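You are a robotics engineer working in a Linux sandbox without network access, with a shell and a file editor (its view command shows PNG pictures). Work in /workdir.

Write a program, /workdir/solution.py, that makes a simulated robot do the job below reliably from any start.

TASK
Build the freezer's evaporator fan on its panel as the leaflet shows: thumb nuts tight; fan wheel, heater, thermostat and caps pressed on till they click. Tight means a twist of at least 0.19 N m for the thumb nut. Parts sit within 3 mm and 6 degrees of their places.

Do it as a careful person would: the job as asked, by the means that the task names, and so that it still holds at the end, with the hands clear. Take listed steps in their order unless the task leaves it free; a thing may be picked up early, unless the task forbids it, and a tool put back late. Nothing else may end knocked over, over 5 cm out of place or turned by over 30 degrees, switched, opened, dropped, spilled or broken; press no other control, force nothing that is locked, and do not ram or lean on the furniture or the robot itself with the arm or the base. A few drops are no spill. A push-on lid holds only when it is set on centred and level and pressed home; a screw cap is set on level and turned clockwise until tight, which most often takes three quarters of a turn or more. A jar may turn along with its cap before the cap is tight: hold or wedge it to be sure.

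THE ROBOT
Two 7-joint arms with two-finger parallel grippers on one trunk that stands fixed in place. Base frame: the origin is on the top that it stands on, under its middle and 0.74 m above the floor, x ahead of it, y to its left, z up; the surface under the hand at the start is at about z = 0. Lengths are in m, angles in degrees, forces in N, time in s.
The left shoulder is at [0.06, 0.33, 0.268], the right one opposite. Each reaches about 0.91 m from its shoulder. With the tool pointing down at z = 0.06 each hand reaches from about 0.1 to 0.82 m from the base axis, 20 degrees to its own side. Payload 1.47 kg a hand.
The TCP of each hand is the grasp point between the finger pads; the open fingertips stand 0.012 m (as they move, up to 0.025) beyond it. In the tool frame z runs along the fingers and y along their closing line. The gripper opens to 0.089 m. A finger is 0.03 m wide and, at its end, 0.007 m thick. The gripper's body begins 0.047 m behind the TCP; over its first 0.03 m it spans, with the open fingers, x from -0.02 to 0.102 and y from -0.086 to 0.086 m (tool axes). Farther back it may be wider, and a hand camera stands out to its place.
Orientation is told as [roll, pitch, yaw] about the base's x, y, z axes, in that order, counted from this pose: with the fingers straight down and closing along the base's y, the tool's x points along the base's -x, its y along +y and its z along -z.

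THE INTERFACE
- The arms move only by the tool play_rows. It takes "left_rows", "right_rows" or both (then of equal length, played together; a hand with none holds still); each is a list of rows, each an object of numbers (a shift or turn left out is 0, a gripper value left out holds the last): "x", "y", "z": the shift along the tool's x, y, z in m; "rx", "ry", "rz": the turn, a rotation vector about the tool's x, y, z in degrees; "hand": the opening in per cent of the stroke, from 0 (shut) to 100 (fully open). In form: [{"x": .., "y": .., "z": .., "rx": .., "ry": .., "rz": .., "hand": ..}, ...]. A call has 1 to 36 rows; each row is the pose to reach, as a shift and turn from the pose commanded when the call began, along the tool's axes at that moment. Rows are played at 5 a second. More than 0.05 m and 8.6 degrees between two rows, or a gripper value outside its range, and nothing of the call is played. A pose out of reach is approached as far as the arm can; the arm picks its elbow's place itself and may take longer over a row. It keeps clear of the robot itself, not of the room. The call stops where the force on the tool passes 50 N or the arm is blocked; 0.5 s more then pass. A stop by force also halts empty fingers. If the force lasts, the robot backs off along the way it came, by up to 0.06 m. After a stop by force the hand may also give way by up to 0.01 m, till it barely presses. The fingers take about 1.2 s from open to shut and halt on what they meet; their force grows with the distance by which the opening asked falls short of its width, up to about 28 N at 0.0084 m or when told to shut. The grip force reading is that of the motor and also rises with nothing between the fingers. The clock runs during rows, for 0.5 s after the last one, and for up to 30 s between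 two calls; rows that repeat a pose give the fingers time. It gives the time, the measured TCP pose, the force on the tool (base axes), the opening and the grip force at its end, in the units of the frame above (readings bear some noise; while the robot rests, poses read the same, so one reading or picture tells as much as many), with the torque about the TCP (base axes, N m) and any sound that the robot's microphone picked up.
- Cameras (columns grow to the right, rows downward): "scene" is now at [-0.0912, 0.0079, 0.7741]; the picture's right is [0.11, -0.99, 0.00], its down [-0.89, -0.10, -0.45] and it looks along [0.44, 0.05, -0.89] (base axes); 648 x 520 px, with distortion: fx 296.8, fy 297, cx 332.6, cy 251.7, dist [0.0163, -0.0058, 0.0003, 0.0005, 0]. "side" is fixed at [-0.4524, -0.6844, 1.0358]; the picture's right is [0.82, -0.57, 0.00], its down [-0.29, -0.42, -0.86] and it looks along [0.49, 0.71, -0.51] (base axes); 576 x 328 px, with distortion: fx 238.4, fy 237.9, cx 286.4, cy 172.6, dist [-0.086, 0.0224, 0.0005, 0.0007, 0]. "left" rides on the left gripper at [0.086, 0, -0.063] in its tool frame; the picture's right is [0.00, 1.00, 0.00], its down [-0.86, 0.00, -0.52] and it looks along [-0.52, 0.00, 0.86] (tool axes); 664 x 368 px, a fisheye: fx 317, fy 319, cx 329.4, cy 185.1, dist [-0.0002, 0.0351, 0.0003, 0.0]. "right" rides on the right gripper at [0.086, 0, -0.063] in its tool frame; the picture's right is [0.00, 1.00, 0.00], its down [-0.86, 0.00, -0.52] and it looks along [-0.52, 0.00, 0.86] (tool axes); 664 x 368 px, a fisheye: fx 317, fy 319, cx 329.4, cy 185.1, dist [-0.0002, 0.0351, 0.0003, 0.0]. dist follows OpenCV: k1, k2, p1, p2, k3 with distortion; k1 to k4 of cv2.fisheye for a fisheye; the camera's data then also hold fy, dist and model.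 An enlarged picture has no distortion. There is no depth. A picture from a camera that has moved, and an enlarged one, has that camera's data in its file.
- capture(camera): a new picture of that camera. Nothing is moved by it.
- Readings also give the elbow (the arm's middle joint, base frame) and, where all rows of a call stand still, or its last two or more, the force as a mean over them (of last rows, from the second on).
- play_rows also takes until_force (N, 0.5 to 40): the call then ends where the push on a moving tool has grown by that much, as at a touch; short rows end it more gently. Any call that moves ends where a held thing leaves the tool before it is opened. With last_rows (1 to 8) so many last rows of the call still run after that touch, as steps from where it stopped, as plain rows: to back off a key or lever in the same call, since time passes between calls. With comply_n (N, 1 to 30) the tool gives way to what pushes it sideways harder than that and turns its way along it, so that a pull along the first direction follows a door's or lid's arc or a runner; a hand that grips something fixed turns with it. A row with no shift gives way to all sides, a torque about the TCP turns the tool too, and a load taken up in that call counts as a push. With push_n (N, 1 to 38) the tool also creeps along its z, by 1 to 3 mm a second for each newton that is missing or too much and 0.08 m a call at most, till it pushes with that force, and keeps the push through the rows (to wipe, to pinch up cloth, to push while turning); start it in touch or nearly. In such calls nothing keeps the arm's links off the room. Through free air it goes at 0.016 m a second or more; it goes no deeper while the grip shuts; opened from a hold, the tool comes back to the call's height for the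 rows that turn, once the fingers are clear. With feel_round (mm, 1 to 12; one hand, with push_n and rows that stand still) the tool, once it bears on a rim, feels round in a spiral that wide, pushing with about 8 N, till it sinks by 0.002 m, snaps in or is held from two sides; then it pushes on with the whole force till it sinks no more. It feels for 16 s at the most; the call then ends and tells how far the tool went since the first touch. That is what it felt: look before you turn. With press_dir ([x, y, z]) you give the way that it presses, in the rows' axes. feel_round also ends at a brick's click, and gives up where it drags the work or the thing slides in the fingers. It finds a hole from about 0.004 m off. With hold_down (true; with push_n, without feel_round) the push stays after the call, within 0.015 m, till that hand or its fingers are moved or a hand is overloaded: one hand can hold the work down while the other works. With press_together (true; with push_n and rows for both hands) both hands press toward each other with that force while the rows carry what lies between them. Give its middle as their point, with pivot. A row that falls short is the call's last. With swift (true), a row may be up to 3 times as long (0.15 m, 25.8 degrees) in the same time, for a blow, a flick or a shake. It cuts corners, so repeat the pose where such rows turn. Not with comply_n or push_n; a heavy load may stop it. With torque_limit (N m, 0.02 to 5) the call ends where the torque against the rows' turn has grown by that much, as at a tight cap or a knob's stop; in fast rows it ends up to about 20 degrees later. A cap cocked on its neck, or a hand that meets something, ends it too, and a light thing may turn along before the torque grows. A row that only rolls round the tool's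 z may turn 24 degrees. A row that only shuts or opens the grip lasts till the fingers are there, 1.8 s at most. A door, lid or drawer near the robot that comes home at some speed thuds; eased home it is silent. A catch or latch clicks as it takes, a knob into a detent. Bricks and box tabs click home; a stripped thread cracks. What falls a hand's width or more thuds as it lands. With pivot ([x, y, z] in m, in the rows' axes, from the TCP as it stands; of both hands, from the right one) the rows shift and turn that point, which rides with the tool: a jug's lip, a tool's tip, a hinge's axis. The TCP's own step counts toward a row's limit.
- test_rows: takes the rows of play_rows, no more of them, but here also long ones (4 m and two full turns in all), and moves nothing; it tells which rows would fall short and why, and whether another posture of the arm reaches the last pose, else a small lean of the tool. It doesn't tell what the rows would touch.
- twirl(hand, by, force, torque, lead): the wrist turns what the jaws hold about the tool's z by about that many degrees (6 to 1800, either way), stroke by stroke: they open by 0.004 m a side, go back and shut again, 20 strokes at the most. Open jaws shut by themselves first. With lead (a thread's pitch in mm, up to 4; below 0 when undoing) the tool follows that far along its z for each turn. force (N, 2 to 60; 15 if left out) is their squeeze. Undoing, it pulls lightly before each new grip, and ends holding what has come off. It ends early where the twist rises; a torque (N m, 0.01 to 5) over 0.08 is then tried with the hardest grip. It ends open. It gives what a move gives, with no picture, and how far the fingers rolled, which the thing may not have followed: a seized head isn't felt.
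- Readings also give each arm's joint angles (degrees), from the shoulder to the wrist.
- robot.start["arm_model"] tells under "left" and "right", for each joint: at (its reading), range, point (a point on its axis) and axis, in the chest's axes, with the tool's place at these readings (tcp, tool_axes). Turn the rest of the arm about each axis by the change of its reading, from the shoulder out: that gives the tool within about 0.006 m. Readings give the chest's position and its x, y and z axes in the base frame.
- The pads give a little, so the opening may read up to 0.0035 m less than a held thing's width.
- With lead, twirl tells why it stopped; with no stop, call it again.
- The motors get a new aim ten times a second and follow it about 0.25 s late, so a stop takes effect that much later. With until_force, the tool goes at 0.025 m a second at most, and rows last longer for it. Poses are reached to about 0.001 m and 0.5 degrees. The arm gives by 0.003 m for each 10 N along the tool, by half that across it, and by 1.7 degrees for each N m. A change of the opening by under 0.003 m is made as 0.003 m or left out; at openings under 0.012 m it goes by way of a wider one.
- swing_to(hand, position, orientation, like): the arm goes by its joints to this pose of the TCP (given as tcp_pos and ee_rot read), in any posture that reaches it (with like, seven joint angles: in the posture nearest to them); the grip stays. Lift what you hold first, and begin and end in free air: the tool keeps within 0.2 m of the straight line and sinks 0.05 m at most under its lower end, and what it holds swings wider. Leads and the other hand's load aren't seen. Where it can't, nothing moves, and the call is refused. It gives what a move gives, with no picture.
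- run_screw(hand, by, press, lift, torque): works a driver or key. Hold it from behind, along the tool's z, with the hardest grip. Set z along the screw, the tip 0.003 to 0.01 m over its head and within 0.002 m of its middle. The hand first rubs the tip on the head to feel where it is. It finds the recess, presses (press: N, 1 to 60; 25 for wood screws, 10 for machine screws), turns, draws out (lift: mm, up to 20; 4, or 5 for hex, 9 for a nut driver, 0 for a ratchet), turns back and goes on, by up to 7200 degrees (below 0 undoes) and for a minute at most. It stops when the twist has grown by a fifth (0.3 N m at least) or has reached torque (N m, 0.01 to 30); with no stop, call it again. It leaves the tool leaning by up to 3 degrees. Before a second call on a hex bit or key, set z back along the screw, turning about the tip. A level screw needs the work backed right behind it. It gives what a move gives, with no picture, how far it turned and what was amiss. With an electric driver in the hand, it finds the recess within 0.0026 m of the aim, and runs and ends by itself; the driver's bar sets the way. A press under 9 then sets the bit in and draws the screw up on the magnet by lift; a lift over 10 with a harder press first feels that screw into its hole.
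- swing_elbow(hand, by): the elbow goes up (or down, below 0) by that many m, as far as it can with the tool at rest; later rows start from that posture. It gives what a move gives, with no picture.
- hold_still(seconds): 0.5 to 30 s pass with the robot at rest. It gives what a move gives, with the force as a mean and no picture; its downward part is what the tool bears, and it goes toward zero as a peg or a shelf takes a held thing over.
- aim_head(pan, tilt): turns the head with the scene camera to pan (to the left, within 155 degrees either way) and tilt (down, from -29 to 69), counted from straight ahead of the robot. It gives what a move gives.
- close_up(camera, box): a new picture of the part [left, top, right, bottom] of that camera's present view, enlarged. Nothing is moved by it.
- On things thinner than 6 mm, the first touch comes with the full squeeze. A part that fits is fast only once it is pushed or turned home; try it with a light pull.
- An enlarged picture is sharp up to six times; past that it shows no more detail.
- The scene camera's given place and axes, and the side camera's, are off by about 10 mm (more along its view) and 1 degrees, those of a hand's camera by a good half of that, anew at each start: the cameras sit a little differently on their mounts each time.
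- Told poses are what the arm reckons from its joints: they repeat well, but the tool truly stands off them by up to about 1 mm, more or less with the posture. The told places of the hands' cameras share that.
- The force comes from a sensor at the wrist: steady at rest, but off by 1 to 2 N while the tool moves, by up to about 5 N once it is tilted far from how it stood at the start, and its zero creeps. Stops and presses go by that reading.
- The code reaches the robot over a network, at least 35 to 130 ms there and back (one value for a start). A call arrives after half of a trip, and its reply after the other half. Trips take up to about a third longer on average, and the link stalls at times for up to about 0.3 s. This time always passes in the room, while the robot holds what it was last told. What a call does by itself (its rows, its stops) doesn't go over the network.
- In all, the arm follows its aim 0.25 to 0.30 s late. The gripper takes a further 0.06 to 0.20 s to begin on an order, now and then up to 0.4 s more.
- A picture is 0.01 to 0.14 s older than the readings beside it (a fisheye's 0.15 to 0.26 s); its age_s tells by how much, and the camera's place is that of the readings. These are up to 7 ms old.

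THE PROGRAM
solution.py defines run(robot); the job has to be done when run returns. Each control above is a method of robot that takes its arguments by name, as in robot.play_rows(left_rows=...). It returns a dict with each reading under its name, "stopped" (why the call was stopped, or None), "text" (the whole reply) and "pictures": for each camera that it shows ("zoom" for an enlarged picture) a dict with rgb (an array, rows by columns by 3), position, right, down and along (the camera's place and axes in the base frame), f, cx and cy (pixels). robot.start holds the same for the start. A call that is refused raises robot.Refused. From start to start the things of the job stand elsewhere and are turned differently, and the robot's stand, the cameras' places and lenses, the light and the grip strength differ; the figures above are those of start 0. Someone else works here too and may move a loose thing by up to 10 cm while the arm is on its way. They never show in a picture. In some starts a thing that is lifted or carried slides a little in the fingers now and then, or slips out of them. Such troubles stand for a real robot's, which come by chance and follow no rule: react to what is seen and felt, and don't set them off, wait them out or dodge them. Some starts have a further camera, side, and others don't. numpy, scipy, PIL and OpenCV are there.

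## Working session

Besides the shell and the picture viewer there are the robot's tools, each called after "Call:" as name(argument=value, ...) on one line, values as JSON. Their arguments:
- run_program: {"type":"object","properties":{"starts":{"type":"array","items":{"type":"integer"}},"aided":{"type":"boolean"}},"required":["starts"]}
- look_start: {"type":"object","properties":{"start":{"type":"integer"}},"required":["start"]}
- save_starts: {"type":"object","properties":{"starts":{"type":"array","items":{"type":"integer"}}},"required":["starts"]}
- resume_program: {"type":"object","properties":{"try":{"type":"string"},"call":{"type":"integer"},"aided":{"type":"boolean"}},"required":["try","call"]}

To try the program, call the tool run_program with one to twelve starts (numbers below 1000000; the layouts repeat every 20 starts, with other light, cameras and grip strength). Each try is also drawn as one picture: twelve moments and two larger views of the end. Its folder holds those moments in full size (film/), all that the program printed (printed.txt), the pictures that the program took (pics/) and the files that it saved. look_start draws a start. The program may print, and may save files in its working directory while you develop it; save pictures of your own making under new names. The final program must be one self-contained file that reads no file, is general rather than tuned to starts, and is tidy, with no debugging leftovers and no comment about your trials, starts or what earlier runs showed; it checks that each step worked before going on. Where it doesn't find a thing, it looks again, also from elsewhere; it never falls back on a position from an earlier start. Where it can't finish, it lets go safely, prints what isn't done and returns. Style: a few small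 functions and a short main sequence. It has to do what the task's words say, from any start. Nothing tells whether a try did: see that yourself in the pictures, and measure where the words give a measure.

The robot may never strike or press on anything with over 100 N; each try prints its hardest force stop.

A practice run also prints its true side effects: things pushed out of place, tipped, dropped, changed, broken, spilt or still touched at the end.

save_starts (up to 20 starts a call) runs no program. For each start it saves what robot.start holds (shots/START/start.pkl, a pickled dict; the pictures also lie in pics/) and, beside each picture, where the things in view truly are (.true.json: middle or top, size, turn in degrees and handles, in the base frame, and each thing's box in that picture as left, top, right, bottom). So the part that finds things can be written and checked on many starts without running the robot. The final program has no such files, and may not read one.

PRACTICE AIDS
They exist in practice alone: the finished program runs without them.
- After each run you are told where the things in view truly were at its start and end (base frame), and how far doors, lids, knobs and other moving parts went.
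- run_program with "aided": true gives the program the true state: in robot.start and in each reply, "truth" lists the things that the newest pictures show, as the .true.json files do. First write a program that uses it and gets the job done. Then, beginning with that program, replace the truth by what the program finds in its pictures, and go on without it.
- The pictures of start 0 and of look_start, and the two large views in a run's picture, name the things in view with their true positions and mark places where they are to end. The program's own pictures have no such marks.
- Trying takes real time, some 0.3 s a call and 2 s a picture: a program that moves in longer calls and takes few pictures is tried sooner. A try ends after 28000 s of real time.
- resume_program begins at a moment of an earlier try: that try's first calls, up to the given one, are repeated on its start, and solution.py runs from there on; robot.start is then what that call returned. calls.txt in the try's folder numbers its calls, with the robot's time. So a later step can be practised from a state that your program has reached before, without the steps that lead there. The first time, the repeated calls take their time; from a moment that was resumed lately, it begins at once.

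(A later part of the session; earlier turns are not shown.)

```bash
cd /workdir; cat src/c_parts.py src/d_hand.py
```

```text
# ---------------------------------------------------------------- the panel and its parts

# The panel's frame lies under the fan's axis; its x points to the heater, its y to the motor's coil.
PILLARS = [(x, y) for x in (-64, 64) for y in (-64, 64)]
STUDS = [(-46, 0), (46, 0)]
SIDES = (-1, 1)
PLATE = (-89, 199, -94.3, 94.3, 1.4, 11.4)


def panel_shape(with_outline):
    def strip(x, y0, y1, z0, z1):
        return [((x, y0, z0), (x, y0, z1)), ((x, y0, z1), (x, y1, z1)), ((x, y1, z1), (x, y1, z0))]

    guides = [line for s in SIDES for line in strip(31 * s, 31.2, 44.9, 12, 39.9)]
    clips = [line for a in SIDES for b in SIDES for line in strip(127 + 10.4 * a, 61.2 * b, 71.2 * b, 13.4, 32.4)]
    return Shape(
        cylinders=[(*p, 7.4, 12, 116.6, 5.95) for p in PILLARS] + [(*p, 3, 116.6, 143.7) for p in PILLARS]
        + [(*p, 3, 12, 87.4) for p in STUDS] + [(0, 0, 16, 12, 17), (171.2, 30, 14.5, 12, 20)],
        boxes=[(-25.3, 25.3, 30.1, 45.9, 12, 25.5), (119.2, 134.8, 76.5, 80, 12, 28.6),
               (119.2, 134.8, -80, -76.5, 12, 28.6)] + [PLATE] * with_outline,
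        circles=[(0, 0, 12.6, 17), (171.2, 30, 10.3, 20)] + [(*p, 1.65, 146.4) for p in PILLARS]
        + [(*p, 1.85, 88.7) for p in STUDS],
        lines=guides + clips,
        bulk=[PLATE, (25.5, 30.5, 31.5, 44.5, 11, 36), (-30.5, -25.5, 31.5, 44.5, 11, 36),
              (118, 136, 61.5, 71, 11, 25), (118, 136, -71, -61.5, 11, 25)])


def tube(radius, height, bore):
    return Shape([(0, 0, radius, 0, height)], circles=[(0, 0, bore, height)])


def nut_shape():
    corners = [(13 * np.cos(a), 13 * np.sin(a)) for a in np.radians(range(0, 361, 30))]
    lines = [((*a, z), (*b, z)) for a, b in zip(corners, corners[1:]) for z in (3, 14)]
    return Shape(circles=[(0, 0, 3.1, 14)], lines=lines, bulk=[(0, 0, 12.6, 3, 14)])


def wheel_shape():
    outline = [(11.8, -25.7, 3), (35, -35.6, 3), (44, -35.9, 3)] + [(50, 32.8 * k, 10 + 7 * k) for k in np.linspace(-1, 1, 7)]
    outline += [(44, 35.9, 17), (35, 35.6, 17), (11.8, 25.7, 17)]
    blades = [[moved(upright(yaw=a + blade), (r, 0, z)) for r, a, z in outline] for blade in range(0, 360, 90)]
    return Shape([(0, 0, 11.8, 16, 29)], lines=[line for b in blades for line in zip(b, b[1:])], bulk=[(0, 0, 49, 0, 2.5)])


PANEL, PANEL_DETAILS = panel_shape(True), panel_shape(False)


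@dataclass(eq=False)
class Part:
    name: str
    shape: Shape
    colour: str
    patch: tuple          # radius and height of a circle that has this colour
    size: float           # the radius that takes it all in
    width: float          # between the fingers
    tips: tuple           # where the fingertips go
    period: int = 0       # the turn after which it looks the same; 0 if round
    round_grip: bool = True   # else the fingers close along its y, or its x if that is its width
    rest: float = 0       # how high its origin is over the surface that it waits on
    across: int = 0       # the tool's turn against it where the grip isn't round
    squeeze: float = 0    # the opening that is asked to hold it; rubber is held lightly


SPACER = Part("spacer", tube(6.94, 56, 3.47), "white", (5.3, 56), 7, 14, (0, 0, 32))
BUSH = Part("bush", tube(12, 14, 4.85), "black", (8.5, 14), 12, 24, (0, 0, 6), squeeze=22.5)
NUT = Part("thumb nut", nut_shape(), "gold", (8, 14), 13, 25.5, (0, 0, 3), 30)
GROMMET = Part("grommet", tube(8, 12, 3.5), "red", (5.8, 12), 8, 16, (0, 0, 2), squeeze=14.5)
CAP = Part("cap", Shape([(0, 0, 7.5, 0, 16), (0, 0, 7.4, 16, 19, 4.5)]), "white", (2.5, 19), 7.5, 15, (0, 0, 3))
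THERMOSTAT = Part("thermostat", Shape([(0, 0, 10, 0, 7.5), (0, 0, 11.45, 7.5, 19.5)]), "orange", (6, 20), 11.5, 23, (0, 0, 9.5))
WHEEL = Part("fan wheel", wheel_shape(), "white", (6, 30), 50, 23.6, (0, 0, 19), 90)
GUARD = Part("guard", Shape([(0, 0, 15.1, 0, 16)] + [(*p, 8, 0, 4) for p in PILLARS], circles=[(*p, 3.7, 4) for p in PILLARS],
                            hoops=[(r, 4.5, 1.25) for r in (29.4, 43.4, 57.4)]), "black", (8, 16), 99, 30, (0, 0, 7), 90)
STRAP = Part("strap", Shape(boxes=[(-57.85, 57.85, -11.9, 11.9, -0.4, 9)], circles=[(0, 0, 4.4, 9)] + [(*p, 3.65, 9) for p in STUDS]),
             "blue", (8, 9), 59, 24, (0, 0, 2), 180, False)
HEATER = Part("heater", Lying([(0, 0, 6.1, -58, 58), (0, 0, 6.9, 58, 74.7), (0, 0, 6.9, -74.7, -58)]),
              "tan", (2.5, 5.5), 75, 12, (0, 0, -5), 180, False, rest=7, across=90)
MOTOR = Part("motor", Shape([(0, 0, 16, 33, 37, 12), (0, 0, 4.5, 37, 46), (0, 0, 2.45, 47, 89.5)],
                            [(-24, 24, -22, 24.3, 13.5, 32.8), (17, 23.9, 24.3, 45.8, 13.3, 32.7), (-23.9, -17, 24.3, 45.8, 13.3, 32.7),
                             (15, 17, 24.5, 50, 9.2, 36.8), (-17, -15, 24.5, 50, 9.2, 36.8)],
                            bulk=[(-15, 15, 26, 47, 11, 35), (0, 0, 12, 9, 13), (0, 0, 4.5, 0, 9)]),
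             "any", (8, 37), 55, 9, (0, 0, 38.5), 360, False, rest=3)

COLOURS = {
    "any": lambda r, g, b: True,
    "white": lambda r, g, b: min(r, g, b) > 0.72 * max(r, g, b) and g > 70,
    "black": lambda r, g, b: min(r, g, b) > 0.6 * max(r, g, b) - 8,
    "gold": lambda r, g, b: b < 0.75 * g and 0.7 * g < r < 1.5 * g,
    "red": lambda r, g, b: r > 1.4 * max(g, b),
    "orange": lambda r, g, b: r > 1.1 * g > 1.2 * b,
    "blue": lambda r, g, b: b > 1.25 * r and b > 1.1 * g,
    "tan": lambda r, g, b: r > 0.95 * b,
}

# The leaflet's steps: a part, its seat on the panel, the height at which it meets the panel, what holds it.
Step = namedtuple("Step", "part seat entry hold", defaults=["nothing"])
STEPS = [
    *[Step(SPACER, upright(*p, 12), 88.7) for p in STUDS],
    Step(BUSH, upright(0, 0, 12), 17),
    Step(MOTOR, upright(0, 0, 17), 26),
    Step(BUSH, upright(0, 0, 54), 108),
    Step(STRAP, upright(0, 0, 68), 108),
    *[Step(NUT, upright(*p, 77), 88.7, "thread") for p in STUDS],
    Step(WHEEL, upright(0, 0, 92), 108, "click"),
    Step(THERMOSTAT, upright(171.2, 30, 12), 20, "click"),
    Step(HEATER, upright(127, 0, 23), 37, "click"),
    *[Step(GROMMET, upright(*p, 116.6), 146.4) for p in PILLARS],
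    Step(GUARD, upright(0, 0, 128.6), 146.4),
    *[Step(CAP, upright(*p, 132.6), 146.4, "click") for p in PILLARS],
]


# ---------------------------------------------------------------- the arms

CARRY = 245   # the TCP's height when it travels
DOWN = np.diag([-1.0, 1, -1, 1])   # the tool's axes with the fingers straight down
MOUNT = np.array([[0, -0.8562, -0.5166, 86], [1, 0, 0, 0], [0, -0.5166, 0.8562, -64], [0, 0, 0, 1]])
JOINT_RANGE = np.array([[-168, 168], [-109, 111], [-168, 168], [4, 176], [-168, 168], [-88, 171], [-168, 168]])


def finger_length(gap):
    """How far the fingertips stand beyond the TCP."""
    return np.sqrt(55 ** 2 - (gap / 2 - 9) ** 2) - 30


def gripper(gap):
    """The gripper's bulk in the tool frame."""
    g, tip = gap / 2, finger_length(gap)
    finger = [(-15, 15, g, g + thick, tip - upper, tip - lower)
              for lower, upper, thick in ((0, 10, 9), (10, 28, 15), (28, 44, 22), (44, 56, 29), (56, 100, max(41, 55 - g)))]
    other = [(x0, x1, -y1, -y0, z0, z1) for x0, x1, y0, y1, z0, z1 in finger]
    body = [(-22, 22, -48, 48, -75, -48), (-50, 38, -45, 45, -125, -75), (38, 70, -12, 12, -100, -70), (70, 102, -14, 14, -85, -48)]
    return finger + other + body


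def postures(side, T, flipped):
    """Joint angles that give the tool pose T, with the wrist on the shoulder's side of the tool or, flipped, beyond it."""
    def about_y(a):
        return pose(turn=(0, np.degrees(a), 0))[:3, :3]

    upper, fore = np.array([52.5, 0, 293]), np.array([-77.4, 0, 342.5])
    shoulder, axis = np.array([60, 330 * side, 268]), T[:3, 2]
    outward = (T[:3, 3] - shoulder) * (1, 1, 0)
    outward = unit(outward - axis * (outward @ axis))
    offset = -0.866 * outward + 0.5 * side * np.cross(outward, axis) if flipped else outward
    span = T[:3, 3] - 246.8 * axis - 76 * offset - shoulder
    bend = (span @ span - upper @ upper - fore @ fore) / (2 * np.linalg.norm(upper) * np.linalg.norm(fore))
    q4 = np.arccos(np.clip(bend, -1, 1)) + np.arctan2(upper[0], upper[2]) - np.arctan2(fore[0], fore[2])
    local = about_y(-q4) @ upper + fore
    cosine = local[2] / np.hypot(span @ axis, span @ offset)
    if max(abs(bend), abs(cosine)) >= 1:
        return []
    found, R6 = [], np.c_[-offset, np.cross(offset, axis), axis]
    for elbow in SIDES:
        a = np.arctan2(span @ offset, span @ axis) + elbow * np.arccos(cosine)
        forearm = np.cos(a) * axis + np.sin(a) * offset
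        normal = (span - local[2] * forearm) / local[0]
        R4 = np.c_[normal, np.cross(forearm, normal), forearm]
        R3, M, N = R4 @ about_y(-q4), R4.T @ R6, R6.T @ T[:3, :3]
        for s in SIDES:
            q = np.degrees([np.arctan2(s * R3[1, 2], s * R3[0, 2]), s * np.arccos(np.clip(R3[2, 2], -1, 1)),
                            np.arctan2(s * R3[2, 1], -s * R3[2, 0]), q4, np.arctan2(-M[0, 1], M[1, 1]),
                            np.arctan2(-M[2, 0], M[2, 2]), np.arctan2(-N[1, 0], -N[0, 0])])
            q[::2] *= -side
            if np.all(q > JOINT_RANGE[:, 0]) and np.all(q < JOINT_RANGE[:, 1]):
                found.append(q)
    return sorted(found, key=lambda q: abs(q[2]))


class Hand:
    """One arm with its gripper and camera."""

    def __init__(self, robot, name):
        self.robot, self.name, self.side = robot, name, 1 if name == "left" else -1
        self.reply, self.mount = robot.start, MOUNT
        self.part = self.held = None   # what it holds, and that part's pose in the tool frame
        self.aim, self.parked = self.pose, False   # the pose that was last commanded
        self.bias, self.outline = np.eye(4), 0

    def call(self, control, **arguments):
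        """Runs a control; returns why it was stopped, or None."""
        self.reply = getattr(self.robot, control)(**arguments)
        return self.reply["stopped"]

    def read(self, key):
        return np.array(self.reply[f"{self.name}_{key}"])

    @property
    def pose(self):
        turn = Rotation.from_euler("xyz", self.read("ee_rot"), degrees=True)
        return pose(1000 * self.read("tcp_pos"), turn.as_rotvec(degrees=True)) @ DOWN

    @property
    def gap(self):
        return 1000 * float(self.read("finger_gap"))

    @property
    def flipped(self):
        return abs(self.read("joint angles")[4]) > 100

    def reach(self, T):
        """How far a pose is from this arm's shoulder, seen from above."""
        return np.hypot(T[0, 3] - 60, T[1, 3] - 330 * self.side)

    def rows(self, goal, step=40.0):
        way = as_vector(inverse(self.aim) @ goal)
        n = min(35, int(max(np.linalg.norm(way[:3]) / step, np.linalg.norm(way[3:5]) / 6, abs(way[5]) / 6)) + 1)
        way[:3] /= 1000
        rows = [dict(zip(("x", "y", "z", "rx", "ry", "rz"), (way * min(k, n) / n).tolist())) for k in range(1, n + 2)]
        return {f"{self.name}_rows": rows}

    def move(self, goal, step=40.0, **options):
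        stopped = self.call("play_rows", **self.rows(goal, step), **options)
        self.aim = self.pose if stopped else goal
        return stopped

    def lift(self, by, step=40.0, **options):
        return self.move(raised(self.aim, by), step, **options)

    def work(self, control, **arguments):
        """Runs a control that moves the tool by itself; returns the whole reply."""
        self.call(control, **arguments)
        self.aim = self.pose
        return self.reply["text"]

    def can_move(self, goal):
        return "short" not in self.robot.test_rows(**self.rows(goal))["text"]

    def open(self, gap):
        for _ in range(3):
            if not self.call("play_rows", **{f"{self.name}_rows": [{"hand": min(100.0, gap / 0.889)}]}):
                return
            self.aim = self.pose

    def swing_to(self, goal, joints):
        turn = Rotation.from_matrix((goal @ DOWN)[:3, :3]).as_euler("xyz", degrees=True)
        try:
            self.call("swing_to", hand=self.name, position=(goal[:3, 3] / 1000).tolist(), orientation=turn.tolist(),
                      like=[float(q) for q in joints])
        except self.robot.Refused:
            return False
        self.aim, self.parked = goal if apart(self.pose, goal) < 2 else self.pose, False
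        return apart(self.pose, goal) < 5

    def change_sides(self):
        """Takes the wrist to the tool's other side, with the arm drawn in and the hand raised."""
        s = self.side
        stages = [(pose((430.8, 330 * s, 501.9), (96.7, 0, -151.8)), (0, -60, 0, 150, 0, 25, 0)),
                  (pose((366.6, 389.2 * s, 374.6), (17.8 * s, -64.3, -11.3 * s)), (0, -60, 0, 150, 160, -25, 0))]
        for T, joints in stages[::-1 if self.flipped else 1]:
            self.swing_to(T @ DOWN, joints)

    def swing(self, goal, flipped=False):
        """Goes to a pose through free air; tells whether it got there."""
        options = postures(self.side, goal, flipped)
        if options and flipped != self.flipped:
            self.change_sides()
        if not options or flipped != self.flipped:
            return False
        return self.swing_to(goal, options[0]) or self.can_move(goal) and not self.move(goal)

    def look(self, middle=None, size=None):
        """An enlarged picture of so many mm round a point, or of as much as one takes in."""
        time.sleep(0.2)
        camera, centre, half = self.pose @ self.mount, np.array([329.4, 185.1]), 184
        if middle is not None:
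            p = moved(inverse(camera), middle)
            centre = centre + 318 * np.arctan2(np.hypot(*p[:2]), p[2]) * unit(p[:2])
            half = np.clip(318 * np.arctan(size / 2 / np.linalg.norm(p)), 50, 184)
        centre = np.clip(centre, half, np.array([664, 368]) - half)
        box = [int(v) for v in np.r_[centre - half, centre + half]]
        picture = self.robot.close_up(camera=self.name, box=box)["pictures"]["zoom"]
        gap = max(self.gap, self.part.width) if self.part else self.gap
        return View(picture, camera, [(Shape(bulk=gripper(gap)[:10]), self.pose)])
```

```bash
cd /workdir; cat src/e_bench.py src/f_work.py
```

```text
# ---------------------------------------------------------------- finding things

TRAY = 4   # the height of the trays' floors
TILES = np.array([(x, y) for x in range(100, 600, 90) for y in range(-630, 700, 90)])
LOOKOUTS = [(330, 330, 90), (330, -230, 270), (330, 460, 90), (330, -110, 270), (330, 200, 90), (330, -360, 270),
            (420, 330, 180), (420, -260, 180), (300, 420, 270), (300, -330, 90), (330, 60, 90), (330, 60, 270)]


class Trouble(Exception):
    """The job can't go on."""


@dataclass(eq=False)
class Thing:
    part: Part
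    pose: np.ndarray


class Bench:
    """What is known of the work: the panel's pose, the steps done, and the loose parts."""

    def __init__(self):
        self.panel, self.done, self.loose = None, [], []

    def mounted(self):
        return [(step.part.shape, self.panel @ step.seat) for step in self.done]

    def solids(self, but=None):
        loose = [(thing.part.shape, thing.pose) for thing in self.loose if thing is not but]
        return [(PANEL, self.panel)] + self.mounted() + loose

    def missing(self):
        """The kinds of parts of which fewer are known than are still needed."""
        needed = [step.part for step in STEPS[len(self.done):]]
        known = [thing.part for thing in self.loose]
        return [part for part in dict.fromkeys(needed) if known.count(part) < needed.count(part)]


def level(T):
    return upright(*T[:2, 3], 0, yaw_of(T))


def fit_panel(view, bench, start, rough, others=()):
    """The panel's pose in a picture, or None if it isn't near start."""
    def others_at(T):
        return [(step.part.shape, T @ step.seat) for step in bench.done] + list(others)

    if rough:
        start = fit([view], PANEL, level(start), (8, 8, rough, 0.5, 0.5, 3), 6, others_at(start)).pose
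    found = fit([view], PANEL_DETAILS, start, (1.5, 1.5, 1, 0.25, 0.25, 0.5), 1.5, others_at(start), raised(start, 80))
    return found.pose if found.share > 0.45 and found.count > 80 else None


def search_panel(view, bench, middle, radius, others=()):
    mounted = [(step.part.shape, step.seat) for step in bench.done]
    for _, start in search(view, PANEL, np.eye(4), middle, radius, range(0, 360, 3), 4, mounted):
        found = fit_panel(view, bench, start, 4, others)
        if found is not None:
            return found


def hover(hand, x, y, z=CARRY, prefer=180):
    """Brings the hand over a place, with its camera turned about the way that is preferred."""
    yaws = sorted(range(0, 360, 15), key=lambda yaw: abs(wrapped(yaw - prefer)))
    return any(hand.swing(upright(x, y, z, yaw) @ DOWN) for yaw in yaws)


def find_panel(hand, bench):
    for x, y, yaw in ((310, 70, 90), (310, 70, 270), (310, 170, 180), (310, -30, 180), (400, 70, 90), (240, 70, 270)):
        if hover(hand, x, y, 320, yaw):
            found = search_panel(hand.look(), bench, (x, y), 220)
            if found is not None:
                bench.panel = found
                return
    raise Trouble("the panel was not found")


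def calibrate(hand, bench):
    """Finds how the camera sits on the hand, from pictures of the panel while the wrist turns."""
    x, y = bench.panel[:2, 3]
    outward = np.degrees(np.arctan2(y - 330 * hand.side, x - 60))
    seen = []
    for turn in (45, 135, 225, 315):
        goal = upright(x, y, CARRY, outward + turn) @ DOWN
        hand.move(goal) if seen else hand.swing(goal)
        view = hand.look()
        found = fit_panel(view, bench, bench.panel, 4)
        found = search_panel(view, bench, (x, y), 130) if found is None else found
        if found is not None:
            seen.append((hand.pose, inverse(view.camera) @ found))
    if len(seen) < 3:
        raise Trouble("the panel could not be measured")

    def errors(v):
        panel, mount = level(bench.panel) @ pose((*v[6:8], 0), v[8:]), pose(v[:3], v[3:6]) @ MOUNT
        wrong = [as_vector(inverse(panel @ upright(z=80)) @ tool @ mount @ T @ upright(z=80)) for tool, T in seen]
        return np.r_[(np.array(wrong) / (0.2, 0.2, 0.3, 0.08, 0.08, 0.08)).ravel(), v[:6] / (5, 5, 5, 0.6, 0.6, 0.6)]

    best = least_squares(errors, np.zeros(11), loss="soft_l1").x
    hand.mount = pose(best[:3], best[3:6]) @ MOUNT
    bench.panel = level(bench.panel @ upright(*best[6:8], 0, best[10]))


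def has_colour(view, part, T):
    radius, height = part.patch
    a = np.arange(12) * np.pi / 6
    return COLOURS[part.colour](*view.colour(moved(T, np.c_[radius * np.cos(a), radius * np.sin(a), 0 * a + height])))


def share_in_sight(view, part, T, others):
    """How much of a part's outline the picture would show."""
    eye = moved(inverse(T), view.camera[:3, 3])
    points = part.shape.edges(eye, 3)[0]
    return view.shows(moved(T, points[~part.shape.hides(points, eye, -0.2)]), others).mean()


def fit_part(views, part, starts, slack, reach, others, frame=None):
    """The best fit of a part from any of these starts; slack leaves out the turn about its axis."""
    if part is NUT:
        starts = [start @ upright(yaw=turn) for start in starts for turn in (0, 10, 20)]
    turn = 170 / part.size if part.period else 0.01
    return max((fit(views, part.shape, start, (*slack, turn), reach, others, frame) for start in starts), key=lambda f: f.share)


def fit_loose(view, part, start, others, slack=3.0, least=0.55):
    """The pose of a loose part near start, or None if the picture doesn't show it there."""
    found = fit_part([view], part, [start], (slack, slack, 1.5, 0.1, 0.1), slack, others)
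    if found.share > least and found.count > 15 and has_colour(view, part, found.pose):
        return found.pose


def overlaps(part, T, solids):
    points = part.shape.edges(np.array([0, 0, 500.0]), 4)[0]
    points = moved(T, np.vstack([points, points * (0.5, 0.5, 0) + (0, 0, 2)]))
    return any(shape.distances(moved(inverse(place), points)).min() < -1.2 for shape, place in solids)


def survey(hand, bench):
    """Brings the list of loose parts up to date with what the hand's camera sees."""
    view, middle = hand.look(), hand.pose[:2, 3]
    for thing in list(bench.loose):
        others = bench.solids(but=thing)
        if np.hypot(*(thing.pose[:2, 3] - middle)) < 150 and share_in_sight(view, thing.part, thing.pose, others) > 0.6:
            found = fit_loose(view, thing.part, thing.pose, others)
            if found is None:
                bench.loose.remove(thing)
            else:
                thing.pose = found
    pixels = view.project(np.c_[TILES, np.zeros(len(TILES))])[0] / view.rgb.shape[1::-1]
    tiles = TILES[(np.abs(pixels - 0.5) < 0.6).all(1) & (np.hypot(*(TILES - middle).T) < 230)]
    for part in sorted(bench.missing(), key=lambda part: -part.size):
        cell = 3 if part.size > 40 else 1.5
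        yaws = np.arange(0, part.period or 1, 110 * cell / part.size)
        guesses = [guess for tile in tiles for guess in search(view, part.shape, upright(z=TRAY + part.rest), tile, 46, yaws, cell)]
        for score, start in sorted(guesses, key=lambda guess: -guess[0])[:12]:
            if part in bench.missing() and score > 0.3 and not overlaps(part, start, bench.solids()):
                found = fit_loose(view, part, start, bench.solids(), least=0.65)
                if found is not None and share_in_sight(view, part, found, bench.solids()) > 0.6:
                    bench.loose.append(Thing(part, found))


# ---------------------------------------------------------------- choosing a way to hold

ROBOT = Shape(bulk=[(60, 330, 62, 0, 350), (60, -330, 62, 0, 350), (-100, 100, -35, 35, 0, 800)])
LEAFLET = Shape(bulk=[(0, 200, -230, 230, -50, 450)])
OPENING = 11   # how much wider than a part the jaws stand to take it or to let it go


def obstacles(bench, but=None):
    """What a hand must keep off. The leaflet leans back somewhere behind the panel."""
    corners = moved(bench.panel, [(x, y, 0) for x in PLATE[:2] for y in PLATE[2:4]])
    leaflet = pose((max(500, corners[:, 0].max() + 15), corners[:, 1].mean(), 0), (0, 15, 0))
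    return bench.solids(but) + [(ROBOT, np.eye(4)), (LEAFLET, leaflet)]


def crowding(T, gap, solids):
    """A cost that grows as the gripper's underside comes close to things."""
    underside = [(x, y, z1) for x0, x1, y0, y1, _, z1 in gripper(gap)
                 for x in np.linspace(x0, x1, int(x1 - x0) // 4 + 2) for y in np.linspace(y0, y1, int(y1 - y0) // 4 + 2)]
    points = moved(T, underside)
    distances = np.concatenate([shape.distances(moved(inverse(place), points)) for shape, place in solids])
    return 100 * np.exp(-np.maximum(distances, -6) / 2).sum()


def overhead(T):
    return raised(T, CARRY - T[2, 3])


def arrive(hand, goals, gap, solids, dislike=lambda T: 0):
    """Brings the hand over the best of these poses, in a posture in which it can go down to it; returns which."""
    options = []
    for k, goal in enumerate(goals):
        cost = crowding(goal, gap, solids) + dislike(goal) + 2 * (180 - tilt_of(goal))
        for flipped in (False, True):
            joints = [postures(hand.side, T, flipped) for T in (goal, overhead(goal))]
            if all(joints):
                strain = 12 * (joints[0][0][6] / 170) ** 4 + 5 * flipped + 20 * (flipped != hand.flipped)
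                options.append((cost + strain, k, flipped))
    for _, k, flipped in sorted(options)[:12]:
        if hand.swing(overhead(goals[k]), flipped) and hand.can_move(goals[k]):
            return k
    raise Trouble("the arm can't get there")


def grips(part, leans):
    """Poses of the tool that hold a part, in the part's frame."""
    turns = range(0, 360, 15) if part.round_grip else (part.across, part.across + 180)
    return [pose(part.tips) @ upright(z=15 * abs(np.sin(np.radians(lean))), yaw=turn) @ pose(turn=(0, lean, 0))
            @ upright(z=finger_length(part.width)) @ DOWN for turn in turns for lean in leans]


# ---------------------------------------------------------------- taking a part

def take(hand, bench, thing):
    """Picks a loose part up; tells whether that worked."""
    part = thing.part
    options = grips(part, (0, -12) if hand.reach(thing.pose) < 150 and part is not NUT else (0,))
    gap = part.width + OPENING
    grip = options[arrive(hand, [thing.pose @ option for option in options], gap, obstacles(bench, thing))]
    survey(hand, bench)
    if thing not in bench.loose:
        return False
    hand.open(gap)
    hand.move(raised(thing.pose @ grip, 40))
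    view = hand.look(moved(thing.pose, (0, 0, part.patch[1] / 2)), 2 * max(part.size, part.patch[1] / 2) + 30)
    found = fit_loose(view, part, thing.pose, bench.solids(but=thing))
    if found is not None and not hand.move(found @ grip, 5, until_force=6):
        hand.open(part.squeeze)
        bench.loose.remove(thing)
        if abs(hand.gap - part.width) < 4:
            hand.part, hand.held = part, inverse(hand.pose) @ found
            gauge_held(hand, bench)
        else:
            hand.open(gap)
    hand.lift(20, 8)
    hand.move(overhead(hand.aim))
    return hand.part is not None


# ---------------------------------------------------------------- putting it on

def fit_held(hand, bench):
    part, T = hand.part, hand.pose @ hand.held
    middle, size = moved(T, (0, 0, part.patch[1] / 2)), 2 * max(part.size, part.patch[1] / 2) + 16
    views = [hand.look(middle + side * hand.pose[:3, 1], size) for side in ((-50, 50) if part.size > 80 else (0,))]
    tips = hand.pose @ upright(z=finger_length(part.width) - 5)
    found = fit_part(views, part, [T], (2, 0.7, 2, 0.5, 2), 1.5, bench.solids(), tips)
    return found._replace(pose=inverse(hand.pose) @ found.pose)


def gauge_held(hand, bench):
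    """A squeezed part looks smaller, so farther off. Its height, known while it still stands, tells by how much."""
    found = fit_held(hand, bench)
    middle = np.array([0, 0, hand.part.patch[1] / 2])
    sight = moved(found.pose, middle) - hand.mount[:3, 3]
    hand.bias = pose(sight * (moved(hand.held, middle) - moved(found.pose, middle))[2] / sight[2])
    hand.held, hand.outline = hand.bias @ found.pose, found.count


def measure_held(hand, bench):
    """Measures how the part sits between the fingers."""
    found = fit_held(hand, bench)
    if found.share > 0.55 and found.count > 0.8 * hand.outline:
        hand.held = hand.bias @ found.pose


def measure_panel(hand, bench, rough=0):
    view, held = hand.look(), [(hand.part.shape, hand.pose @ hand.held)] if hand.part else []
    found = fit_panel(view, bench, bench.panel, rough, held)
    if found is None:
        found = search_panel(view, bench, bench.panel[:2, 3], 130, held)
    if found is None:
        raise Trouble("the panel is lost")
    bench.panel = found


def height(hand, bench):
    """The held part's height in the panel's frame."""
    return (inverse(bench.panel) @ hand.pose @ hand.held)[2, 3]


def line_up(hand, bench, step):
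    """Brings the held part just over its seat; returns the seat, turned as the part is."""
    def goal(seat, z):
        return bench.panel @ raised(seat, z - seat[2, 3]) @ inverse(hand.held)

    def facing_away(T):
        return 4 * (1 + unit(moved(bench.panel, (20, 0, 0)) - T[:3, 3]) @ T[:3, 0])

    seats = [step.seat @ upright(yaw=turn) for turn in range(0, 360, step.part.period or 15)]
    goals = [goal(seat, seat[2, 3]) for seat in seats]
    seat = seats[arrive(hand, goals, step.part.width + OPENING, obstacles(bench), facing_away)]
    for rough, over in ((1.5, 28), (0, 5)):
        measure_held(hand, bench)
        measure_panel(hand, bench, rough)
        hand.move(goal(seat, step.entry + over), 40 if rough else 8)
    measure_held(hand, bench)
    measure_panel(hand, bench)
    return seat


def put_on(hand, bench, step):
    seat = line_up(hand, bench, step)

    def sink(z, pace, force):
        return hand.move(bench.panel @ raised(seat, z - seat[2, 3]) @ inverse(hand.held), pace, until_force=force)

    if step.part.squeeze:
        hand.open(0)
    sink(step.entry + 1.5, 1, 6)
    if not sink(max(step.entry - 4, seat[2, 3] - 1.5), 0.8, 6) and step.entry - 4 > seat[2, 3]:
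        if step.entry - 8 < seat[2, 3] or not sink(seat[2, 3] + 3, 2.5, 6):
            sink(seat[2, 3] - 3, 0.8, 6)
    return seat


def let_go(hand, part):
    hand.open(part.width + OPENING)
    hand.part = hand.held = None
    hand.lift(25, 10)


def measure_seated(hand, bench, step, seat, heights):
    """The part's pose against its seat, looked for at these heights over it; None if it isn't seen."""
    part = step.part
    measure_panel(hand, bench)
    starts = [bench.panel @ raised(seat, z) for z in heights]
    view = hand.look(moved(starts[0], (0, 0, part.patch[1] / 2)), 2 * max(part.size, part.patch[1] / 2) + 20 + max(heights))
    found = fit_part([view], part, starts, (1, 1, 2, 2, 2), 1.5, bench.solids())
    if found.share > 0.5 and found.count > 30:
        return inverse(bench.panel @ seat) @ found.pose


def tighten(hand, bench, step, seat):
    """Runs a nut down its stud and tightens it; tells whether it is tight on the strap."""
    grip, tight = hand.held, 0
    for _ in range(10):
        text = hand.work("twirl", hand=hand.name, by=720, force=15, torque=0.3, lead=1.5)
        hand.part = None
        found = measure_seated(hand, bench, step, seat, range(0, 13, 2))
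        if found is None:
            return False
        tight = tight + 1 if "torque" in (hand.reply["stopped"] or "") and found[2, 3] < 1.2 else 0
        if tight == 2:
            return True
        turn = yaw_of(inverse(bench.panel @ seat) @ hand.pose @ DOWN)
        hand.move(bench.panel @ seat @ upright(z=found[2, 3] + NUT.tips[2] + finger_length(NUT.width), yaw=turn) @ DOWN, 3)
    return False
```

```bash
cd /workdir; cat dev/debug.py dev/e5.py dev/mk.sh dev/res.py dev/lib.py dev/mont.py
```

```text
# ================================================================ development hooks
import re, pickle, base64, zlib, os
np.set_printoptions(precision=2, suppress=True, linewidth=220)
DBG = {"n": 0, "calls": 0, "pics": True, "last": None, "items": [], "t": 0}
_LOG = open("log.txt", "w", buffering=1)
def say(*a): print(f"[{DBG['calls']} {DBG['t']:.0f}s]", *a, file=_LOG)
def _name(shape):
    for k, v in globals().items():
        if v is shape or (isinstance(v, Part) and v.shape is shape): return k
    return "?"
def _flush():
    v = DBG["last"]
    if v is None or not DBG["pics"]: return
    im = np.ascontiguousarray(v.rgb[..., ::-1].astype(np.uint8)); raw = im.copy()
    for shape, T, others, share in DBG["items"]:
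        P, px, n = v.edges(shape, T, 5 * apart(v.camera, T) / v.lens[0, 0], others)
        if not len(P): continue
        off, st = v.nearest_edges(px, n, 2.5)
        for p, o, t in zip(px, off, st):
            cv2.circle(im, tuple(np.round(p * 16).astype(int)), 14, ((0, 255, 0) if share > .45 else (255, 200, 0)) if t > 0 and abs(o) < 1.3 else (0, 0, 255), -1, cv2.LINE_AA, 4)
    cv2.putText(im, v.tag, (5, 18), 0, .6, (0, 255, 255), 2)
    cv2.imwrite(f"v{v.tag}.jpg", im, [1, 88])
    pickle.dump(dict(png=cv2.imencode(".jpg", raw, [1, 97])[1], lens=v.lens, camera=v.camera, tool=v.tool, gap=v.gap, state=v.state), open(f"v{v.tag}.pkl", "wb"))
    DBG["last"], DBG["items"] = None, []
_look, _fit = Hand.look, fit
def look(self, *a, **k):
    _flush(); v = _look(self, *a, **k); DBG["n"] += 1
    v.tag, v.tool, v.gap, v.state = f"{DBG['calls']:04d}", self.pose, self.gap, dump_state(); DBG["last"] = v; return v
Hand.look = look
def fit(views, shape, start, slack, reach=3.0, others=(), frame=None):
    f = _fit(views, shape, start, slack, reach, others, frame)
    if views[-1] is DBG["last"]:
        DBG["items"] = [i for i in DBG["items"] if not (apart(i[1], f.pose) < 12 and (i[0] is shape or i[0] is PANEL))] + [(shape, f.pose, list(others), f.share)]
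    if DBG.get("fits", True) and shape is PANEL_DETAILS:
        sd = np.sqrt(np.diag(np.linalg.inv(f.information)))
        (_name(shape) in ("PANEL_DETAILS",) or apart(views[-1].camera, start) < 215) and say("   fit", _name(shape), f"{f.share:.2f}/{f.count}", as_vector(f.pose), "d", np.r_[f.pose[:3, 3] - start[:3, 3], as_vector(f.pose @ inverse(start))[3:]])
    return f
_fit_part = fit_part
def fit_part(views, part, starts, *a, **k):
    f = _fit_part(views, part, starts, *a, **k); start = starts[0]
    if views[-1] is DBG["last"]: DBG["items"] = [i for i in DBG["items"] if not (apart(i[1], f.pose) < 15 and i[0] is part.shape)] + [(part.shape, f.pose, list(a[2]), f.share)]
    if DBG.get("fits", True) and apart(views[-1].camera, start) < 215:
        say("   fit", part.name, f"{f.share:.2f}/{f.count}", as_vector(f.pose), "d", np.r_[f.pose[:3, 3] - start[:3, 3], as_vector(f.pose @ inverse(start))[3:]])
    return f
def _pack(v):
    if isinstance(v, Part): return ("PART", _name(v.shape))
    if isinstance(v, Thing): return ("THING", _pack(vars(v)))
    if isinstance(v, Step): return ("STEP", [i for i, s in enumerate(STEPS) if s is v][0])
    if isinstance(v, list): return [_pack(x) for x in v]
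    if isinstance(v, dict): return {k: _pack(x) for k, x in v.items() if k not in ("robot", "reply", "other")}
    return v
def _unpack(v):
    if isinstance(v, tuple) and len(v) == 2 and isinstance(v[0], str):
        return globals()[v[1]] if v[0] == "PART" else STEPS[v[1]] if v[0] == "STEP" else Thing(**_unpack(v[1]))
    if isinstance(v, list): return [_unpack(x) for x in v]
    if isinstance(v, dict): return {k: _unpack(x) for k, x in v.items()}
    return v
def dump_state():
    if "bench" not in DBG: return None
    return dict(bench=_pack(vars(DBG["bench"])), hands=[_pack(vars(h)) for h in DBG["hands"]], calls=DBG["calls"], done=len(DBG["bench"].done))
def load_state(s, b, hs):
    vars(b).update(_unpack(s["bench"]))
    for h, d in zip(hs, s["hands"]): vars(h).update(_unpack(d))
    DBG["calls"] = s["calls"]
def keep(name): pickle.dump(dump_state(), open(f"s_{name}.pkl", "wb"))
STATE = None
_hinit, _binit = Hand.__init__, Bench.__init__
def hinit(self, *a):
    _hinit(self, *a); DBG.setdefault("hands", []).append(self)
def binit(self, *a):
    _binit(self, *a); DBG["bench"] = self
Hand.__init__, Bench.__init__ = hinit, binit
class Spy:
    def __init__(s, r): s.r, s.start, s.Refused = r, r.start, r.Refused
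    def __getattr__(s, k):
        f = getattr(s.r, k)
        def g(**a):
            DBG["calls"] += 1
            try: r = f(**a)
            except s.r.Refused as e:
                say("REFUSED", k, {x: y for x, y in a.items() if "rows" not in x and x != "like"}, str(e)[:200]); raise
            DBG["t"] = r.get("time", DBG["t"])
            h = a.get("hand") or ("left" if "left_rows" in a else "right")
            extra = [l.split("; the commanded")[0].replace("the force on the tool changed by as much as was asked", "TOUCH") for l in r["text"].split("\n") if not re.match(r"(time|left_|right_|chest|head|left joints|right joints)", l)]
            if k == "test_rows":
                if "short" in r["text"]: say("test", r["text"][:200])
            elif k not in ("close_up", "capture") and (DBG.get("moves", True) or extra):
                say(k, h, {x: y for x, y in a.items() if "rows" not in x and x not in ("like", "hand", "position", "orientation")} or "", np.array(r[h + "_tcp_pos"]) * 1000, r[h + "_ee_rot"], "F", r[h + "_contact_force"], "gap", round(r[h + "_finger_gap"] * 1000, 1),
                    np.round(r[h + "_joint angles"]).astype(int) if k == "swing_to" else "", *extra)
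            return r
        return g
def run(robot):
    robot = Spy(robot)
    left, right = Hand(robot, "left"), Hand(robot, "right"); bench = Bench()
    def park(h):
        if not h.parked: hover(h, 240, 520 * h.side, 300, 180); h.parked = True
    try:
        if STATE: load_state(STATE, bench, [left, right])
        else:
            DBG["fits"] = False
            park(left)
            find_panel(right, bench); calibrate(right, bench); say("mount", as_vector(right.mount @ inverse(MOUNT)), as_vector(bench.panel))
            hover(right, 330, -230, CARRY, 270); survey(right, bench); say([p.name for p in bench.missing()])
            park(right)
            calibrate(left, bench); say("mount", as_vector(left.mount @ inverse(MOUNT)), as_vector(bench.panel))
            hover(left, 330, 330, CARRY, 90); survey(left, bench); say([p.name for p in bench.missing()])
            DBG["fits"] = True
        for step in STEPS[len(bench.done):LAST]:
            say("=====", step.part.name); keep(len(bench.done))
            thing = next(t for t in bench.loose if t.part is step.part)
            hand, other = (left, right) if thing.pose[1, 3] > 150 else (right, left)
            park(other)
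            if not take(hand, bench, thing): break
            keep(f"{len(bench.done)}t")
            seat = put_on(hand, bench, step)
            def tell(): say("height", height(hand, bench), step.seat[2, 3], as_vector(inverse(bench.panel @ seat) @ hand.pose @ hand.held))
            tell(); DBG["bench"].seat = seat; keep(f"{len(bench.done)}p")
            if step.hold == "thread": say("TIGHT", tighten(hand, bench, step, seat))
            else:
                if step.hold == "click":
                    hand.move(raised(hand.aim, -18), 0.7, until_force=36); tell()
                if height(hand, bench) > step.seat[2, 3] + 6: hand.look(); break
            let_go(hand, step.part)
            f = measure_seated(hand, bench, step, seat, (0, 3, -3)); say("SEATED", f is not None and as_vector(f))
            bench.done.append(step); hand.move(overhead(hand.aim))
        keep(f"{len(bench.done)}e")
    finally: _flush()
LAST = 20
cd /workdir; cat src/[a-z]_*.py dev/debug.py "$@" > solution.py
import sys,pickle,base64,zlib,subprocess
f,*exp=sys.argv[1:]
s=pickle.load(open(f,'rb')); s=s.get('state',s)
subprocess.run(['sh','dev/mk.sh',*exp])
open('solution.py','a').write('\nSTATE = pickle.loads(zlib.decompress(base64.b64decode(%r)))\n'%base64.b64encode(zlib.compress(pickle.dumps(s))))
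print('call',s['calls'],'done',s['done'])
import glob,pickle,os
for _f in sorted(glob.glob('/workdir/src/[a-z]_*.py')): exec(compile(open(_f).read(),_f,'exec'))
np.set_printoptions(precision=2,suppress=True,linewidth=200)
def told(p):
    T=np.eye(4); T[:3,:3]=Rotation.from_matrix(np.c_[p['right'],p['down'],p['along']]).as_matrix(); T[:3,3]=np.array(p['position'])*1000; return T
def toolpose(st,h):
    T=np.eye(4); T[:3,:3]=Rotation.from_euler('xyz',st[h+'_ee_rot'],degrees=True).as_matrix()@np.diag([-1.,1,-1]); T[:3,3]=np.array(st[h+'_tcp_pos'])*1000; return T
def draw(view,items,up=2,step=1.5,img=None):
    im=cv2.resize(view.rgb[...,::-1].astype(np.uint8),None,fx=up,fy=up,interpolation=cv2.INTER_CUBIC) if img is None else img
    for k,(s,T) in enumerate(items):
        P,px,n=view.edges(s,T,step,[it for j,it in enumerate(items) if j!=k])
        if not len(P): continue
        off,st=view.nearest_edges(px,n,2.5)
        for p,o,t in zip(px,off,st):
            cv2.circle(im,tuple(np.round(((p+.5)*up-.5)*16).astype(int)),12,(0,255,0) if t>0 and abs(o)<1.3 else (0,0,255),-1,cv2.LINE_AA,4)
    return im
def mont(out,ims,cols):
    ims=list(ims)
    while len(ims)%cols: ims.append(np.zeros_like(ims[0]))
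    cv2.imwrite(out,np.vstack([np.hstack(ims[r:r+cols]) for r in range(0,len(ims),cols)]))
def refine(model,th,free,V,Ts,slack,reaches=(3,2,1.5,1,.7,.5,.4,.4),others=lambda i:(),shared=False,stepmm=1.5,thprior=3.):
    """joint fit of model numbers and poses"""
    th=dict(th); Ts=[T.copy() for T in Ts]; T0=[T.copy() for T in Ts]; nf=len(free); nv=1 if shared else len(V)
    for reach in reaches:
        H=np.zeros((nf+6*nv,)*2); g=np.zeros(nf+6*nv); S=model(th); Sd=[model({**th,k:th[k]+1e-4}) for k in free]; hits=[]
        for i,(v,T) in enumerate(zip(V,Ts)):
            eye=moved(inverse(T),v.camera[:3,3]); P,Dn=S.edges(eye,stepmm)
            ok=~S.hides(P,eye,-.2); ok[ok]=v.shows(moved(T,P[ok]),others(i))
            X=moved(T,P[ok]); px,dep=v.project(X); al=unit(v.project(X+.1*Dn[ok]@T[:3,:3].T)[0]-px); n=np.c_[-al[:,1],al[:,0]]
            span=max(2.5,reach*v.lens[0,0]/np.median(dep)); off,st=v.nearest_edges(px,n,span)
            pull=np.array([((v.project(X+.01*a)[0]-px)*n).sum(1)/.01 for a in np.eye(3)]).T
            J=np.zeros((len(X),nf+6*nv)); o=nf+(0 if shared else 6*i)
            J[:,o:o+6]=np.c_[pull,np.radians(np.cross(X-T[:3,3],pull))]
            for k,s in enumerate(Sd):
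                P2=s.edges(eye,stepmm)[0]
                if len(P2)==len(P): J[:,k]=(((P2-P)[ok]@T[:3,:3].T)*pull).sum(1)/1e-4
            w=np.minimum(st/8,1)/(1+(off/(.35*span))**2)/(.6*span)**2
            H+=J.T@(J*w[:,None]); g+=J.T@(w*off); hits.append(((st>0)&(abs(off)<1.3)).mean())
        H[:nf,:nf]+=np.eye(nf)/thprior**2
        for i in range(nv):
            o=nf+6*i; pr=np.diag(1/np.square(np.array(slack,float))); H[o:o+6,o:o+6]+=pr
            g[o:o+6]-=pr@np.r_[Ts[i][:3,3]-T0[i][:3,3],as_vector(Ts[i]@inverse(T0[i]))[3:]]
        d=np.linalg.solve(H,g)
        for k,key in enumerate(free): th[key]+=d[k]
        for i in range(len(V)):
            o=nf+(0 if shared else 6*i); F=pose(Ts[i][:3,3]); Ts[i]=F@pose(d[o:o+3],d[o+3:o+6])@inverse(F)@Ts[i]
    sd=np.sqrt(np.diag(np.linalg.inv(H)))
    print(', '.join(f'{k}={th[k]:.2f}({s:.2f})' for k,s in zip(free,sd))); print('hits',np.round(hits,2))
    return th,Ts
import sys,cv2,numpy as np
out,cols,*fs=sys.argv[1:]; cols=int(cols)
ims=[cv2.imread(f) for f in fs]
H=max(i.shape[0] for i in ims); W=max(i.shape[1] for i in ims)
ims=[cv2.copyMakeBorder(i,0,H-i.shape[0],0,W-i.shape[1],0) for i in ims]
while len(ims)%cols: ims.append(np.zeros_like(ims[0]))
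cv2.imwrite(out,np.vstack([np.hstack(ims[r:r+cols]) for r in range(0,len(ims),cols)]))
```

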